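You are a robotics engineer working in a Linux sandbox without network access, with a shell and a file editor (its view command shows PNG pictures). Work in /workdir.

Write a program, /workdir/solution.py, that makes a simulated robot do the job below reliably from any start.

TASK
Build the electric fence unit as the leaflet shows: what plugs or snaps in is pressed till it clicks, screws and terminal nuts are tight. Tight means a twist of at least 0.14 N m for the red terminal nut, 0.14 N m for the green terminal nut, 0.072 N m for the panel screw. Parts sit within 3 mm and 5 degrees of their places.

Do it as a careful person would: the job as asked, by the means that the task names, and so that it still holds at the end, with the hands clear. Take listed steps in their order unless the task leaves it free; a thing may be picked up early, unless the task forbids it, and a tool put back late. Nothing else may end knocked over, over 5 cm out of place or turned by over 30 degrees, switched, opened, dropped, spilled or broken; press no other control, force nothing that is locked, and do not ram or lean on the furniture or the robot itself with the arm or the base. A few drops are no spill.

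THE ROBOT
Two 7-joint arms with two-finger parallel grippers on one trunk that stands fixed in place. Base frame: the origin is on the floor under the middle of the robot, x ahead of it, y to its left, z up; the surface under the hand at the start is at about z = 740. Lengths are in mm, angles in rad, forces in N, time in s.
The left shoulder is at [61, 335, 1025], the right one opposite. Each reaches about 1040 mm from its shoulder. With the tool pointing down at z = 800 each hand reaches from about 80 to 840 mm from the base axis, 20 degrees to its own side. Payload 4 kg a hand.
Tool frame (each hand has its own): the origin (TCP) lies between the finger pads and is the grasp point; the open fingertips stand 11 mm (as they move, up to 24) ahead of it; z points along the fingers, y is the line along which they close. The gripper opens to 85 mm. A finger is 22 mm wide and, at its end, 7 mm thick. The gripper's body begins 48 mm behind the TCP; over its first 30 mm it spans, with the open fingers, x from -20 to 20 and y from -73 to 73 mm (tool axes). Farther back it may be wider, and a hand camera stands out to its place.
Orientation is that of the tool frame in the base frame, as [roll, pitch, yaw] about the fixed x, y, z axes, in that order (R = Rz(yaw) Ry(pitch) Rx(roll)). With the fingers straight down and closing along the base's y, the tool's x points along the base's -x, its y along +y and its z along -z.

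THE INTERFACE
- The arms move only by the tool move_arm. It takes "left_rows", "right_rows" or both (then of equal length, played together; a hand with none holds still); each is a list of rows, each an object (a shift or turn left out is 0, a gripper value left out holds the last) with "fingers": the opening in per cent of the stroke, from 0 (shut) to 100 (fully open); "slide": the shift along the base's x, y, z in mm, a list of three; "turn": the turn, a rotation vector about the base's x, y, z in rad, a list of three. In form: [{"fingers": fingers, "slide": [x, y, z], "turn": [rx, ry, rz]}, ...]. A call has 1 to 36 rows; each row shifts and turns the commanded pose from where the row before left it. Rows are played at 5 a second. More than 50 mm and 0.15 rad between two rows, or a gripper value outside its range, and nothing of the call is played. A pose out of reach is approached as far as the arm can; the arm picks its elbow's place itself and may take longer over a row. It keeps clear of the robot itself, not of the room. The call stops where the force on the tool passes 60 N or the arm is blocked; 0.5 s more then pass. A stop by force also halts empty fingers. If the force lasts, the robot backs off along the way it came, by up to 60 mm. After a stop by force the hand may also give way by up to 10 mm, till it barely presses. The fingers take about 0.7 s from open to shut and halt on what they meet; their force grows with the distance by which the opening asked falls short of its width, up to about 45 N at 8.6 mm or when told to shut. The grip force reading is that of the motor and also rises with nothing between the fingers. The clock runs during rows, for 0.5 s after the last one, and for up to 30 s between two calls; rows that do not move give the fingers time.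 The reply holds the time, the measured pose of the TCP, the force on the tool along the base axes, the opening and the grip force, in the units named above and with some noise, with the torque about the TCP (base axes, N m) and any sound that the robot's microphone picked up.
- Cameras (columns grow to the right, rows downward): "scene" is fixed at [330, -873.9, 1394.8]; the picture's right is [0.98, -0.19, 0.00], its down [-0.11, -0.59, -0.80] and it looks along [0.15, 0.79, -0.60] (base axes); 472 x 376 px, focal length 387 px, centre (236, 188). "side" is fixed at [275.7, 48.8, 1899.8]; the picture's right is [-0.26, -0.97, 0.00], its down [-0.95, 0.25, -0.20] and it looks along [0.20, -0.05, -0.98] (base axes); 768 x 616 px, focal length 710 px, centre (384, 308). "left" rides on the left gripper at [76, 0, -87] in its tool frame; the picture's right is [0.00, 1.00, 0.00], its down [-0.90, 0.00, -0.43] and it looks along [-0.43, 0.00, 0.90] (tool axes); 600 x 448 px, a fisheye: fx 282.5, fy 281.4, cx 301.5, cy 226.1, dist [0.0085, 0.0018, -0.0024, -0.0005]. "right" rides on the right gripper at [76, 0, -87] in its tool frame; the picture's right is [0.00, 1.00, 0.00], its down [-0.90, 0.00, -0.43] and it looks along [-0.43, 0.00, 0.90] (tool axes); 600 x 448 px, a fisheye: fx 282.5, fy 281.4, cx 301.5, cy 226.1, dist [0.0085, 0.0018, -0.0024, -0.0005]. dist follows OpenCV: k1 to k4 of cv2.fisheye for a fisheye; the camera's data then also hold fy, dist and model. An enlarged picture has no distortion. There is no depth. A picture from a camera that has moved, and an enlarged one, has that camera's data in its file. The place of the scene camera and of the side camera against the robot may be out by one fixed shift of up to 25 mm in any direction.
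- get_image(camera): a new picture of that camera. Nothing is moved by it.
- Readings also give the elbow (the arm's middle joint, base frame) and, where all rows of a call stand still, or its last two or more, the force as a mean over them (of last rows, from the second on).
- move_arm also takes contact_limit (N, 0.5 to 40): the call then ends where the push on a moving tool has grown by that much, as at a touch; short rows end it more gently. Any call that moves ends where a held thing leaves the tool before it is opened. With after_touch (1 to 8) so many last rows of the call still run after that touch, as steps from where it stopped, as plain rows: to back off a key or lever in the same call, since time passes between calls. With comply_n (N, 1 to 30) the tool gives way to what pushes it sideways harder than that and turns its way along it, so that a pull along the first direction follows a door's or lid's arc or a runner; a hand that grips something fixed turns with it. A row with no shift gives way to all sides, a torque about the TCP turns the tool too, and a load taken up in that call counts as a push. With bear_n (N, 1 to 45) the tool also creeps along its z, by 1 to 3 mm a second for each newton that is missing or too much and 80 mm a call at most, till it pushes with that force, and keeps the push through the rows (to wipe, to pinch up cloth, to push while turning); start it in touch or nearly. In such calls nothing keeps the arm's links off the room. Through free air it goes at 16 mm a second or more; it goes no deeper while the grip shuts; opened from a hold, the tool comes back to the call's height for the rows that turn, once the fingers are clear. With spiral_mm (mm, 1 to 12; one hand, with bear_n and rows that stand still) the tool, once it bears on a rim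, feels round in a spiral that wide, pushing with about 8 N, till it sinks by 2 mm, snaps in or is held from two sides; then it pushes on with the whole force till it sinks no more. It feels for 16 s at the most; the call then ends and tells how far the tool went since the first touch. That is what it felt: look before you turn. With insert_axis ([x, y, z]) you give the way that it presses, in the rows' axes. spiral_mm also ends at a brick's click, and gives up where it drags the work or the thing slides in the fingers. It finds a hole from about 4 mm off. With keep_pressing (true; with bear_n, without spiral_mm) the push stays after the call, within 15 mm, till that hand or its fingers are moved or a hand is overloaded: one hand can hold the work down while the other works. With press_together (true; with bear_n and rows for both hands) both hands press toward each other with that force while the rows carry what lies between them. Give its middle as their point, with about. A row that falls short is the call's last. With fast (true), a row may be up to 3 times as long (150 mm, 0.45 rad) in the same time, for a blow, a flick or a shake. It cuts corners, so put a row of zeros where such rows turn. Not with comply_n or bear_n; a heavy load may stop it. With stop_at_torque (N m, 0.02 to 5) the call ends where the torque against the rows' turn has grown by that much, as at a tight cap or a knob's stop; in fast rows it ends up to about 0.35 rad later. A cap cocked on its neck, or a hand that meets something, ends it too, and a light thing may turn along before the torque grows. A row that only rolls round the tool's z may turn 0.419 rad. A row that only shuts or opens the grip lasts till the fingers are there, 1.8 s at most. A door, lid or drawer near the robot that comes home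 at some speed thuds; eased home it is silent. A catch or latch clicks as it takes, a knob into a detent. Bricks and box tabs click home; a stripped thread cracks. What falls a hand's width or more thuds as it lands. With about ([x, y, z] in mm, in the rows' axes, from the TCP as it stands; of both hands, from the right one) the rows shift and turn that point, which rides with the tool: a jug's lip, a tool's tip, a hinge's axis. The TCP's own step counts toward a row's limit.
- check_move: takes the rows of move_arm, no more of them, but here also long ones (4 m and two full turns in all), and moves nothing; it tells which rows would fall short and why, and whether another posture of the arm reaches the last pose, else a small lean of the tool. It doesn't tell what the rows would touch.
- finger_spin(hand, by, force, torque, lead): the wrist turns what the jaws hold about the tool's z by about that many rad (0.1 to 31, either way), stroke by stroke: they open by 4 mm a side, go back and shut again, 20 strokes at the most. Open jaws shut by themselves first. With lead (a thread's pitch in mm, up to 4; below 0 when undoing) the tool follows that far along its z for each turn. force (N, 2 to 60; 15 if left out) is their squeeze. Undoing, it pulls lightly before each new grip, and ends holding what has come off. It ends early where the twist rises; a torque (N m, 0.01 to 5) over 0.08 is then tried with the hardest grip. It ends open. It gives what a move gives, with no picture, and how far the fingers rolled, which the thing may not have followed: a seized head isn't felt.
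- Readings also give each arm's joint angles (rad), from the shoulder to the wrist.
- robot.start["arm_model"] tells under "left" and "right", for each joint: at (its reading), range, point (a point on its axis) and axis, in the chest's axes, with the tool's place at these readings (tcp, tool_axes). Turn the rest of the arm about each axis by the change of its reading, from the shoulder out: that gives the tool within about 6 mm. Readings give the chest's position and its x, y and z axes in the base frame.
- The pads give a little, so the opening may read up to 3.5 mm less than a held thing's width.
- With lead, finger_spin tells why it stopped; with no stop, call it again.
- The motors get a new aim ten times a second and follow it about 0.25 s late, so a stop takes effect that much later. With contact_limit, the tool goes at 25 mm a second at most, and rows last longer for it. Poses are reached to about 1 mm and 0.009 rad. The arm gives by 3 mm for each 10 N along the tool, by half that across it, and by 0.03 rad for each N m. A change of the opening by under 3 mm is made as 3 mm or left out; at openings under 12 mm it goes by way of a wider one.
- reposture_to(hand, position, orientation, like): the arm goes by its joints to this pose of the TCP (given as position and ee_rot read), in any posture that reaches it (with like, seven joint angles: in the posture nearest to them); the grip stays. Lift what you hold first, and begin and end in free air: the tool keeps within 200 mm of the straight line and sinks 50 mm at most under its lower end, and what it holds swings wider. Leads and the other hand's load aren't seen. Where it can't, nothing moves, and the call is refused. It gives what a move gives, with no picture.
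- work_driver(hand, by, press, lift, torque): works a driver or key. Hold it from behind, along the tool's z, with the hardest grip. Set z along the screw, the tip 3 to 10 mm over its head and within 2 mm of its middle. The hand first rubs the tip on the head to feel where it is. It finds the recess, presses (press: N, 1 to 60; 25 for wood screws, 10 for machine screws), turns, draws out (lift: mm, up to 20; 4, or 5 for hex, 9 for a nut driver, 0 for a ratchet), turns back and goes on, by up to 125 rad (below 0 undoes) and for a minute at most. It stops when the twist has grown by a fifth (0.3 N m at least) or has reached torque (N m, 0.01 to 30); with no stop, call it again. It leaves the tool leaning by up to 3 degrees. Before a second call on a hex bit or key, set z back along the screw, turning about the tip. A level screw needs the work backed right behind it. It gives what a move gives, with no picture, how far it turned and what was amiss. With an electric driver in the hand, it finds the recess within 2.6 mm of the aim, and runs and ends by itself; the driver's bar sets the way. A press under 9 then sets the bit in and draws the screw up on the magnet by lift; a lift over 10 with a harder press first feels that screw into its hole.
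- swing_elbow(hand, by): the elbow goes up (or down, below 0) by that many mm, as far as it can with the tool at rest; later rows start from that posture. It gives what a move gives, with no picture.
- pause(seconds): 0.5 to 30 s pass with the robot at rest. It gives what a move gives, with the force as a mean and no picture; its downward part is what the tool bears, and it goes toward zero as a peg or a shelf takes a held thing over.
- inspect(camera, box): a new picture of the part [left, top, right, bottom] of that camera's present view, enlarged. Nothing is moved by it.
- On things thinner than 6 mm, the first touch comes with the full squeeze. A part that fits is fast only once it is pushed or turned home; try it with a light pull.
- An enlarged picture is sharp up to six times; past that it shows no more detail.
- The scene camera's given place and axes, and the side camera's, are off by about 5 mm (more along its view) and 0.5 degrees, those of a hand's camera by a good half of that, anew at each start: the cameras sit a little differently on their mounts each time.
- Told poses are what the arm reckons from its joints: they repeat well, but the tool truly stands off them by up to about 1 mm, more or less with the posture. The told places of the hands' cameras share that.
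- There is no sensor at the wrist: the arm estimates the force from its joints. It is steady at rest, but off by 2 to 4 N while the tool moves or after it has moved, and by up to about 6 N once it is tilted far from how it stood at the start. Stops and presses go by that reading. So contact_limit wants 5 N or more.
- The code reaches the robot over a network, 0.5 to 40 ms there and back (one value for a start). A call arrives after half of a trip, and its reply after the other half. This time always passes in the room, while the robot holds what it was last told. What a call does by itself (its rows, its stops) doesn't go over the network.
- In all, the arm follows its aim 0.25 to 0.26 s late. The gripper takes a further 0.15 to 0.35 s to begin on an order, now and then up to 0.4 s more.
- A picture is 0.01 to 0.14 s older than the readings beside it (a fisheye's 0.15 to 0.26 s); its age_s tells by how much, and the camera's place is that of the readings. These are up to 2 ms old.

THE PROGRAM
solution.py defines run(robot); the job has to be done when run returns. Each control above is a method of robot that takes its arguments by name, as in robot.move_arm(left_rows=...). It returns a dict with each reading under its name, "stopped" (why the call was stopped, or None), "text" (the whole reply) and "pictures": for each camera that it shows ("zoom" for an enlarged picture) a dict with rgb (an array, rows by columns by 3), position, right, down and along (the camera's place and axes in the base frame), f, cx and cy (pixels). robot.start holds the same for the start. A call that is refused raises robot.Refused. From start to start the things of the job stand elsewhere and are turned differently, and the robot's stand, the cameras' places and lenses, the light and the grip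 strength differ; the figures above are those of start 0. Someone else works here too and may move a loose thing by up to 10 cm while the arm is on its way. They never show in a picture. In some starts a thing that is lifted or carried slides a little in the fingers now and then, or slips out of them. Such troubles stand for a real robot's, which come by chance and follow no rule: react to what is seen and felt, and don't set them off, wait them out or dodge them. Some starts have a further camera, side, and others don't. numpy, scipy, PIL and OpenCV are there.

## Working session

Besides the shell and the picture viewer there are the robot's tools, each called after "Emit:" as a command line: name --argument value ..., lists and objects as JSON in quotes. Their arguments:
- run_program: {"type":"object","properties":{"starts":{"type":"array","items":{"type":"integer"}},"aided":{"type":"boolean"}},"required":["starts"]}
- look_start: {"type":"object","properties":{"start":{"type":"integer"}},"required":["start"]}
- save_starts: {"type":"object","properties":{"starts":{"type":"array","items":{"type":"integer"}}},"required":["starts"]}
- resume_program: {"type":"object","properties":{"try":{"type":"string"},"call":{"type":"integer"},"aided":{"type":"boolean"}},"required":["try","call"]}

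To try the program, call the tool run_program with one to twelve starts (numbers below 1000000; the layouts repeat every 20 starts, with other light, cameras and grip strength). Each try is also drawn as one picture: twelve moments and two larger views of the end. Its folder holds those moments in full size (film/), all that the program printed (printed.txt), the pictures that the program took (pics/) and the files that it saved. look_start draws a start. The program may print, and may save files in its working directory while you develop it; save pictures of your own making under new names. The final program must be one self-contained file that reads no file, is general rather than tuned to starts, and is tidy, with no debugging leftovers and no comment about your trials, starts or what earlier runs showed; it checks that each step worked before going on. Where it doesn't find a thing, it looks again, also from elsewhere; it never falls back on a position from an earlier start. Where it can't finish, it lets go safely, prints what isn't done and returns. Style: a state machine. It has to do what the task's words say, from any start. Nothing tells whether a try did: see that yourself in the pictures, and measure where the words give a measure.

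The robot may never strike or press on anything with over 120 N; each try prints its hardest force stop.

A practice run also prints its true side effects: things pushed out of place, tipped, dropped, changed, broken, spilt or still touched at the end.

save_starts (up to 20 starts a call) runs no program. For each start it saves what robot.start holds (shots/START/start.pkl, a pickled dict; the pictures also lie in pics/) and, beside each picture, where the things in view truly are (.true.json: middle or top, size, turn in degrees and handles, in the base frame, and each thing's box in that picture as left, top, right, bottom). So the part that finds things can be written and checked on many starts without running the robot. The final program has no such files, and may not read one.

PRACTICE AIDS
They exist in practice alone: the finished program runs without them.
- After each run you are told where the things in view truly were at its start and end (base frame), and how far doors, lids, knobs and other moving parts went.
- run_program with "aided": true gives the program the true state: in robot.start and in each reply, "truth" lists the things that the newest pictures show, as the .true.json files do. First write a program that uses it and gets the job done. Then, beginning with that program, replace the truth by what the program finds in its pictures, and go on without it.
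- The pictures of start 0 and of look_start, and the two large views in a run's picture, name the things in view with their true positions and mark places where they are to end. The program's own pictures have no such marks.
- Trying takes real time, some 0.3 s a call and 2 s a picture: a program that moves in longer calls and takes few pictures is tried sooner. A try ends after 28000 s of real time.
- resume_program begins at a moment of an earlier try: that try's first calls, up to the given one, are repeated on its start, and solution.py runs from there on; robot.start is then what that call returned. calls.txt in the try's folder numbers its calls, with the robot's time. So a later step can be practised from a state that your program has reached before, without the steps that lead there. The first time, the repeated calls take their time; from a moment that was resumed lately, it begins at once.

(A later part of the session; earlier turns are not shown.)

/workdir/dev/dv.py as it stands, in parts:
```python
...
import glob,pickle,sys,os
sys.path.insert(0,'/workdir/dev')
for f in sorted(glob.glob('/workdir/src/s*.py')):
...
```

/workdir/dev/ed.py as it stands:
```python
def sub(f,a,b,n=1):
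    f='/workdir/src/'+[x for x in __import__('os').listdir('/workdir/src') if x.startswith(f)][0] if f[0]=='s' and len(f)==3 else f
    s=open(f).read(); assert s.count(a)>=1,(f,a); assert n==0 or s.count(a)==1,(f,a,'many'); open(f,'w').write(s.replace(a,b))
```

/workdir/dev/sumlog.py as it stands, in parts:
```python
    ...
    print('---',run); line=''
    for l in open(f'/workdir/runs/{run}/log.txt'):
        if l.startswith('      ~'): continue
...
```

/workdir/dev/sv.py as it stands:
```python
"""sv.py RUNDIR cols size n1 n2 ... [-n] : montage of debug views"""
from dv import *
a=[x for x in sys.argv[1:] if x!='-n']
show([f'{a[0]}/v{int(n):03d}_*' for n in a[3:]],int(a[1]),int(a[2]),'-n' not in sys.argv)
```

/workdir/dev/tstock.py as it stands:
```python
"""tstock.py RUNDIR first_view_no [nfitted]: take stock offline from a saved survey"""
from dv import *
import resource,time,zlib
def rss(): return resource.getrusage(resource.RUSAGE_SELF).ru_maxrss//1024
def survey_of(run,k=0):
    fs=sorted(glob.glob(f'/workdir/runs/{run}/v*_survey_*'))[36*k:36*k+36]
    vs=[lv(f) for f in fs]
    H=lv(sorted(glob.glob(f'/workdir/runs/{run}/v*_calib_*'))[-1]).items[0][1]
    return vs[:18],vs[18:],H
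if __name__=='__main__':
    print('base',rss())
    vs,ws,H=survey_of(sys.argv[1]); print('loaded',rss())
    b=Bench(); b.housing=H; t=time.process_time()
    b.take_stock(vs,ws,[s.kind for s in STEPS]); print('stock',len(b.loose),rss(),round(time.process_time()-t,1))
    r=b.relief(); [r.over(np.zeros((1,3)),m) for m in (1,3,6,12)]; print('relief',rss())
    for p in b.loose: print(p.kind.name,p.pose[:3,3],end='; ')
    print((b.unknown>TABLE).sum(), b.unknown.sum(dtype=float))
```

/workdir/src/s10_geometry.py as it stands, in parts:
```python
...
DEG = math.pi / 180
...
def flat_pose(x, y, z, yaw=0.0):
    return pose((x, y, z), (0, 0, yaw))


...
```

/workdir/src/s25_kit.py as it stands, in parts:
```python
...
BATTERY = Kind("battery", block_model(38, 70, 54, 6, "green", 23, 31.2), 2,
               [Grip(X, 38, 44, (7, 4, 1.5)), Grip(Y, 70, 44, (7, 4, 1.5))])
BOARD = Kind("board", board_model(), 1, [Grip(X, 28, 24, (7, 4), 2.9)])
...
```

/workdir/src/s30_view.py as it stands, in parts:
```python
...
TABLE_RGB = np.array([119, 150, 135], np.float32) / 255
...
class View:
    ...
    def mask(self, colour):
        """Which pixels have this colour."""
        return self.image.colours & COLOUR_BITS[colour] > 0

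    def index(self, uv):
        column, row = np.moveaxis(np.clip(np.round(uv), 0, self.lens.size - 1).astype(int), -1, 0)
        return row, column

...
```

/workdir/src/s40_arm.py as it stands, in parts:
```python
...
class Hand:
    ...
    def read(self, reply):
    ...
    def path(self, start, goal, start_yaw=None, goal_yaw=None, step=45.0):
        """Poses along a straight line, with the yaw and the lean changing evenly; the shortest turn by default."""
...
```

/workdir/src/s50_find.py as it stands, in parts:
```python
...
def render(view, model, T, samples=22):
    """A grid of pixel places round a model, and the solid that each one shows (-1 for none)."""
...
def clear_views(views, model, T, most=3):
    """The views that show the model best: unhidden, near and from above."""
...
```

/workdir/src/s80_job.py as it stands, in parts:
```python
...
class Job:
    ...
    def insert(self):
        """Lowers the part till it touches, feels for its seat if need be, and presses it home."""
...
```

View /workdir/pics/m.png

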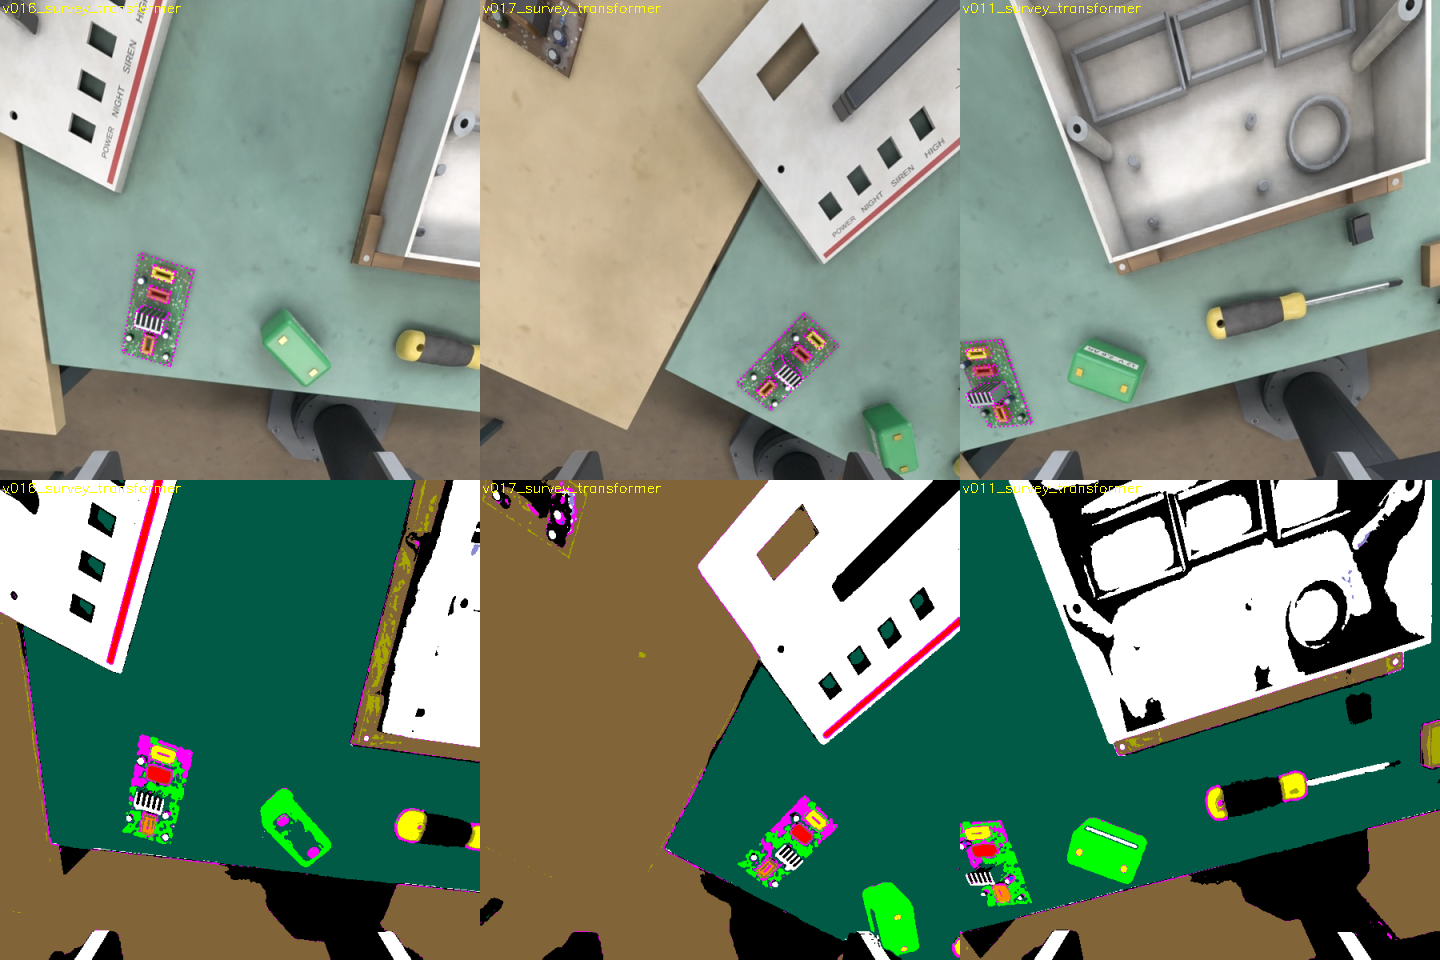

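```bash
cd /workdir; cat > /tmp/a.py <<'EOF'
import sys,re; sys.path.insert(0,'/workdir/dev')
from tstock import *
def hsv(v):
    b=cv2.GaussianBlur(v.rgb.astype(np.float32),(0,0),.7)*(TABLE_RGB/v.image.table_rgb/255); return cv2.cvtColor(b,cv2.COLOR_RGB2HSV)
q=[2,10,50,90,98]
for run in '024_start20 024_start23 024_start30 025_start33 025_start34 025_start35 025_start36 025_start39'.split():
    vs,ws,H=survey_of(run); log=open(f'/workdir/runs/{run}/log.txt').read()
    for kind in (BOARD,BATTERY):
        m=re.search(r'stock %s \[(.*?)\] (\S+)'%kind.name,log); T=flat_pose(*map(float,m[1].split()),float(m[2])*DEG)
        P=[];R=[]
        for v in clear_views(vs,kind.model,T):
            g,s=render(v,kind.model,T,60); h=hsv(v)
            P.append(h[v.index(g[cv2.erode((s==0).astype(np.uint8),np.ones((3,3)))>0])])
        P=np.vstack(P); print(run[-2:],kind.name[:5],*[np.percentile(P[:,k],q).round(2 if k else 0) for k in range(3)])
    P=np.vstack([hsv(v)[cv2.erode(v.mask('table').astype(np.uint8),np.ones((3,3)))>0][::7] for v in vs]); print(run[-2:],'table',*[np.percentile(P[:,k],[.05,1,50,99,99.95]).round(2 if k else 0) for k in range(3)])
EOF
python3 /tmp/a.py
```

```text
20 board [ 92. 101. 124. 132. 141.] [0.19 0.23 0.31 0.4  0.44] [0.27 0.34 0.44 0.54 0.62]
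20 batte [130. 133. 136. 139. 140.] [0.38 0.41 0.51 0.63 0.66] [0.31 0.43 0.7  0.74 0.78]
20 table [127. 138. 151. 159. 165.] [0.14 0.16 0.2  0.23 0.27] [0.22 0.32 0.59 0.78 0.86]
23 board [ 95. 103. 125. 133. 137.] [0.19 0.23 0.3  0.4  0.45] [0.28 0.35 0.45 0.55 0.64]
23 batte [127. 129. 137. 139. 141.] [0.29 0.3  0.56 0.61 0.64] [0.24 0.42 0.6  0.81 0.82]
23 table [128. 139. 151. 162. 171.] [0.14 0.16 0.2  0.23 0.29] [0.22 0.31 0.59 0.7  0.72]
30 board [ 93. 102. 122. 132. 136.] [0.2  0.25 0.33 0.42 0.48] [0.26 0.31 0.41 0.51 0.6 ]
30 batte [132. 134. 136. 140. 141.] [0.42 0.45 0.55 0.62 0.66] [0.4  0.48 0.66 0.76 0.79]
30 table [126. 137. 151. 163. 168.] [0.14 0.16 0.2  0.24 0.29] [0.22 0.29 0.59 0.79 0.84]
33 board [100. 107. 129. 134. 138.] [0.2  0.25 0.35 0.44 0.48] [0.26 0.34 0.46 0.58 0.71]
33 batte [131. 133. 136. 138. 139.] [0.39 0.42 0.52 0.6  0.64] [0.39 0.52 0.69 0.8  0.82]
33 table [131. 140. 151. 160. 167.] [0.14 0.16 0.2  0.23 0.25] [0.22 0.32 0.59 0.72 0.77]
34 board [ 98. 106. 126. 134. 136.] [0.2  0.25 0.34 0.44 0.49] [0.29 0.35 0.45 0.55 0.65]
34 batte [133. 135. 136. 137. 139.] [0.43 0.45 0.51 0.61 0.64] [0.37 0.47 0.73 0.75 0.77]
34 table [132. 141. 151. 160. 166.] [0.14 0.16 0.2  0.25 0.27] [0.22 0.28 0.59 0.86 0.91]
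35 board [ 95. 105. 124. 134. 139.] [0.2  0.24 0.32 0.43 0.48] [0.26 0.31 0.41 0.52 0.6 ]
35 batte [130. 133. 136. 140. 141.] [0.43 0.46 0.52 0.62 0.65] [0.41 0.52 0.72 0.77 0.79]
35 table [128. 136. 151. 163. 170.] [0.14 0.16 0.21 0.24 0.27] [0.22 0.29 0.59 0.73 0.8 ]
36 board [ 92.  99. 122. 131. 135.] [0.19 0.23 0.31 0.4  0.44] [0.22 0.34 0.45 0.55 0.63]
36 batte [125. 129. 135. 140. 142.] [0.35 0.38 0.49 0.63 0.69] [0.33 0.4  0.67 0.7  0.71]
36 table [126. 135. 151. 163. 170.] [0.14 0.16 0.2  0.24 0.27] [0.22 0.31 0.59 0.71 0.74]
39 board [ 94. 104. 126. 134. 140.] [0.19 0.23 0.32 0.43 0.48] [0.28 0.34 0.45 0.56 0.66]
39 batte [128. 131. 137. 140. 142.] [0.29 0.31 0.48 0.61 0.64] [0.42 0.46 0.72 0.82 0.83]
39 table [128. 141. 151. 160. 167.] [0.14 0.17 0.21 0.24 0.3 ] [0.23 0.31 0.59 0.76 0.8 ]
```

```bash
cd /workdir; python3 - <<'EOF'
import sys; sys.path.insert(0,'dev')
from ed import sub
sub('s30','"table": [(120, 175, 0.125, 0.32, 0.2, 9)]','"table": [(128, 175, 0.125, 0.29, 0.2, 9)]')
sub('s30','"green": [(75, 148, 0.32, 1, 0.2, 9)]','"green": [(75, 148, 0.28, 1, 0.2, 9), (75, 134, 0.17, 1, 0.2, 9)]')
EOF
sed -n '/== choose panel/,/== choose screw/p' runs/025_start39/log.txt | cut -c1-130 | head -70; ls runs/025_start39 | grep -E '(held|hover|sight|verify)_panel' | tr '\n' ' '; python3 dev/sv.py 025_start39 3 600 $(ls runs/025_start39 | grep -E '(held|verify)_panel' | cut -c2-4)
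```

```text
848 == choose panel [real 2269]
848 == sight panel
      ~849.7 l [602.2 139.1 850.6] F [ 1.5  0.1 -1.6] w 23.8 tw -1.2 q7 0.747 
      ~853.8 l [ 683.1  544.3 1044.4] F [-0.4  0.5 -1. ] w 85.3 tw -0.0 q7 -0.108 
854   sight [ 0.1   0.08 -0.09] -0.1 0.92
854 == prepare panel
854   holds 38 66 32
854   plan left direct cost 1.2 grasp 0.0 16 lean [-0.12  0.    0.  ] [ 0. -0.  0.]
854 == approach panel
      ~858.9 l [ 639.8  179.2 1021.9] F [ 0.3  0.9 -0.3] w 85.3 tw -1.3 q7 1.026 
      ~862.2 l [719.4 558.2 848.7] F [ 0.1  0.5 -0.4] w 24.1 tw -0.7 q7 0.524 
862   hover [-0.21  0.82  0.18] -0.0 0.77
      ~864.4 l [720.  557.2 848.4] F [ 0.6  0.1 -0.8] w 24.1 tw -0.7 q7 0.524 
      ~865.9 l [719.5 557.4 849.2] F [ 0.4  0.4 -0.4] w 24.1 tw -0.7 q7 0.52 
      ~867.4 l [719.8 557.9 848. ] F [-0.9 -0.4 -0.3] w 24.1 tw -0.7 q7 0.517 
      ~870.7 l [719.6 557.7 800.8] F [1.6 1.3 0.3] w 24.1 tw -0.7 q7 0.503 
871 == take panel
      ~872.0 l [719.6 557.6 800.9] F [1.8 0.8 1.3] w 15.8 tw -0.7 q7 0.499 
      ~873.1 l [719.5 556.7 815.4] F [-0.2  0.  -5.3] w 15.8 tw -0.7 q7 0.508 
873 == carry panel
      ~874.7 l [719.8 557.2 893.5] F [ 1.   0.3 -3.6] w 15.8 tw -0.7 q7 0.562 
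      ~878.6 l [640.1 150.  898.8] F [ 0.1  1.1 -4.3] w 15.8 tw -1.3 q7 0.904 
879 == align panel
      ~879.5 l [640.1 150.1 898.9] F [ 0.2  1.  -4.2] w 15.8 tw -1.3 q7 0.904 
880   in hand [ 2.48  2.37 -0.89] size cue 0.12 turn [-0.19 -0.51  0.06] 0.45
      ~881.3 l [638.1 146.7 899.3] F [ 1.1 -0.3 -4.2] w 15.8 tw -1.3 q7 0.904 
      ~882.8 l [638.  147.1 898.9] F [-0.6  0.5 -5.2] w 15.8 tw -1.3 q7 0.915 
      ~884.3 l [638.2 147.  899.2] F [-0.8  0.3 -3.8] w 15.8 tw -1.3 q7 0.897 
884 == insert panel
      ~887.9 l [639.3 148.8 875.2] F [ 3.3  1.1 -2.3] w 15.8 tw -1.3 q7 0.888 {'stopped': "stopped in row 14 (left hand): the forc
888   touch 5.8 False
      ~905.3 l [640.1 149.7 874.5] F [1.8 4.4 2.1] w 15.8 tw -1.2 q7 0.881 {'the left tool went since the first touch': [0.9, 0.7,
      ~907.1 l [640.1 149.6 874.5] F [0.4 4.4 7.4] w 15.8 tw -1.2 q7 0.887 
907   pressed 5.1 0 [1.91 2.64 5.14]
      ~913.9 l [638.7 150.1 874.3] F [ 3.1  0.9 -0.5] w 15.8 tw -1.2 q7 0.881 {'stopped': 'stopped in row 6 (left hand): it sank a
      ~916.1 l [639.  149.9 874.3] F [2.1 0.6 6. ] w 15.8 tw -1.2 q7 0.883 
916   pressed 4.9 0 [0.81 2.94 4.94]
      ~917.5 l [638.7 150.1 893.4] F [ 0.3 -1.1 -4.4] w 15.8 tw -1.2 q7 0.892 
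918 == align panel
      ~918.4 l [638.6 150.2 893.4] F [ 0.3 -1.2 -4. ] w 15.8 tw -1.2 q7 0.89 
918   in hand [-1.27 -0.59 -0.87] size cue 0.12 turn [-0.31 -0.11 -0.27] 0.5
      ~920.2 l [639.5 147.4 893.3] F [ 0.2  1.5 -3.4] w 15.8 tw -1.3 q7 0.908 
      ~921.8 l [639.6 147.7 893.4] F [ 0.6 -0.1 -3.5] w 15.8 tw -1.3 q7 0.918 
      ~923.2 l [639.5 147.2 893.5] F [ 0.9  0.5 -3.4] w 15.8 tw -1.3 q7 0.923 
923 == insert panel
      ~926.7 l [639.8 148.5 875.6] F [ 0.7  2.9 -2.7] w 15.8 tw -1.3 q7 0.902 {'stopped': "stopped in row 14 (left hand): the forc
927   touch 5.4 False
      ~944.0 l [638.7 150.4 873.7] F [-1.3 -3.1  6.3] w 15.8 tw -1.3 q7 0.925 {'the left tool went since the first touch': [-1.1, 
      ~945.9 l [638.8 150.4 873.7] F [-0.8 -2.9  4.4] w 15.8 tw -1.3 q7 0.923 
946   pressed 3.5 0 [-0.75  3.08  3.51]
      ~962.8 l [639.  149.5 872.7] F [-0.1  1.8  6.4] w 15.8 tw -1.2 q7 0.909 {'the left tool went since the first touch': [0.4, -
      ~964.9 l [639.  149.6 872.6] F [-0.8  2.1  8. ] w 15.8 tw -1.2 q7 0.909 
965   pressed 2.4 0 [-0.55  2.28  2.41]
965 == release panel
      ~966.9 l [638.8 149.7 872.7] F [0.8 1.1 0.2] w 20.5 tw -1.2 q7 0.918 
      ~968.2 l [639.7 150.6 903.5] F [ 0.1  0.6 -0.7] w 20.5 tw -1.2 q7 0.908 
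968 == verify panel
      ~971.2 l [ 612.5  157.6 1031.9] F [ 0.3 -0.3 -0.5] w 85.3 tw 0.0 q7 -0.157 
971   verify panel [-1.4   0.7   0.29] [0.  0.  0.3] 0.9
971 == choose screw [real 2559]
v218_sight_panel.vw v219_hover_panel.vw v220_held_panel.vw v221_held_panel.vw v222_verify_panel.vw 
```

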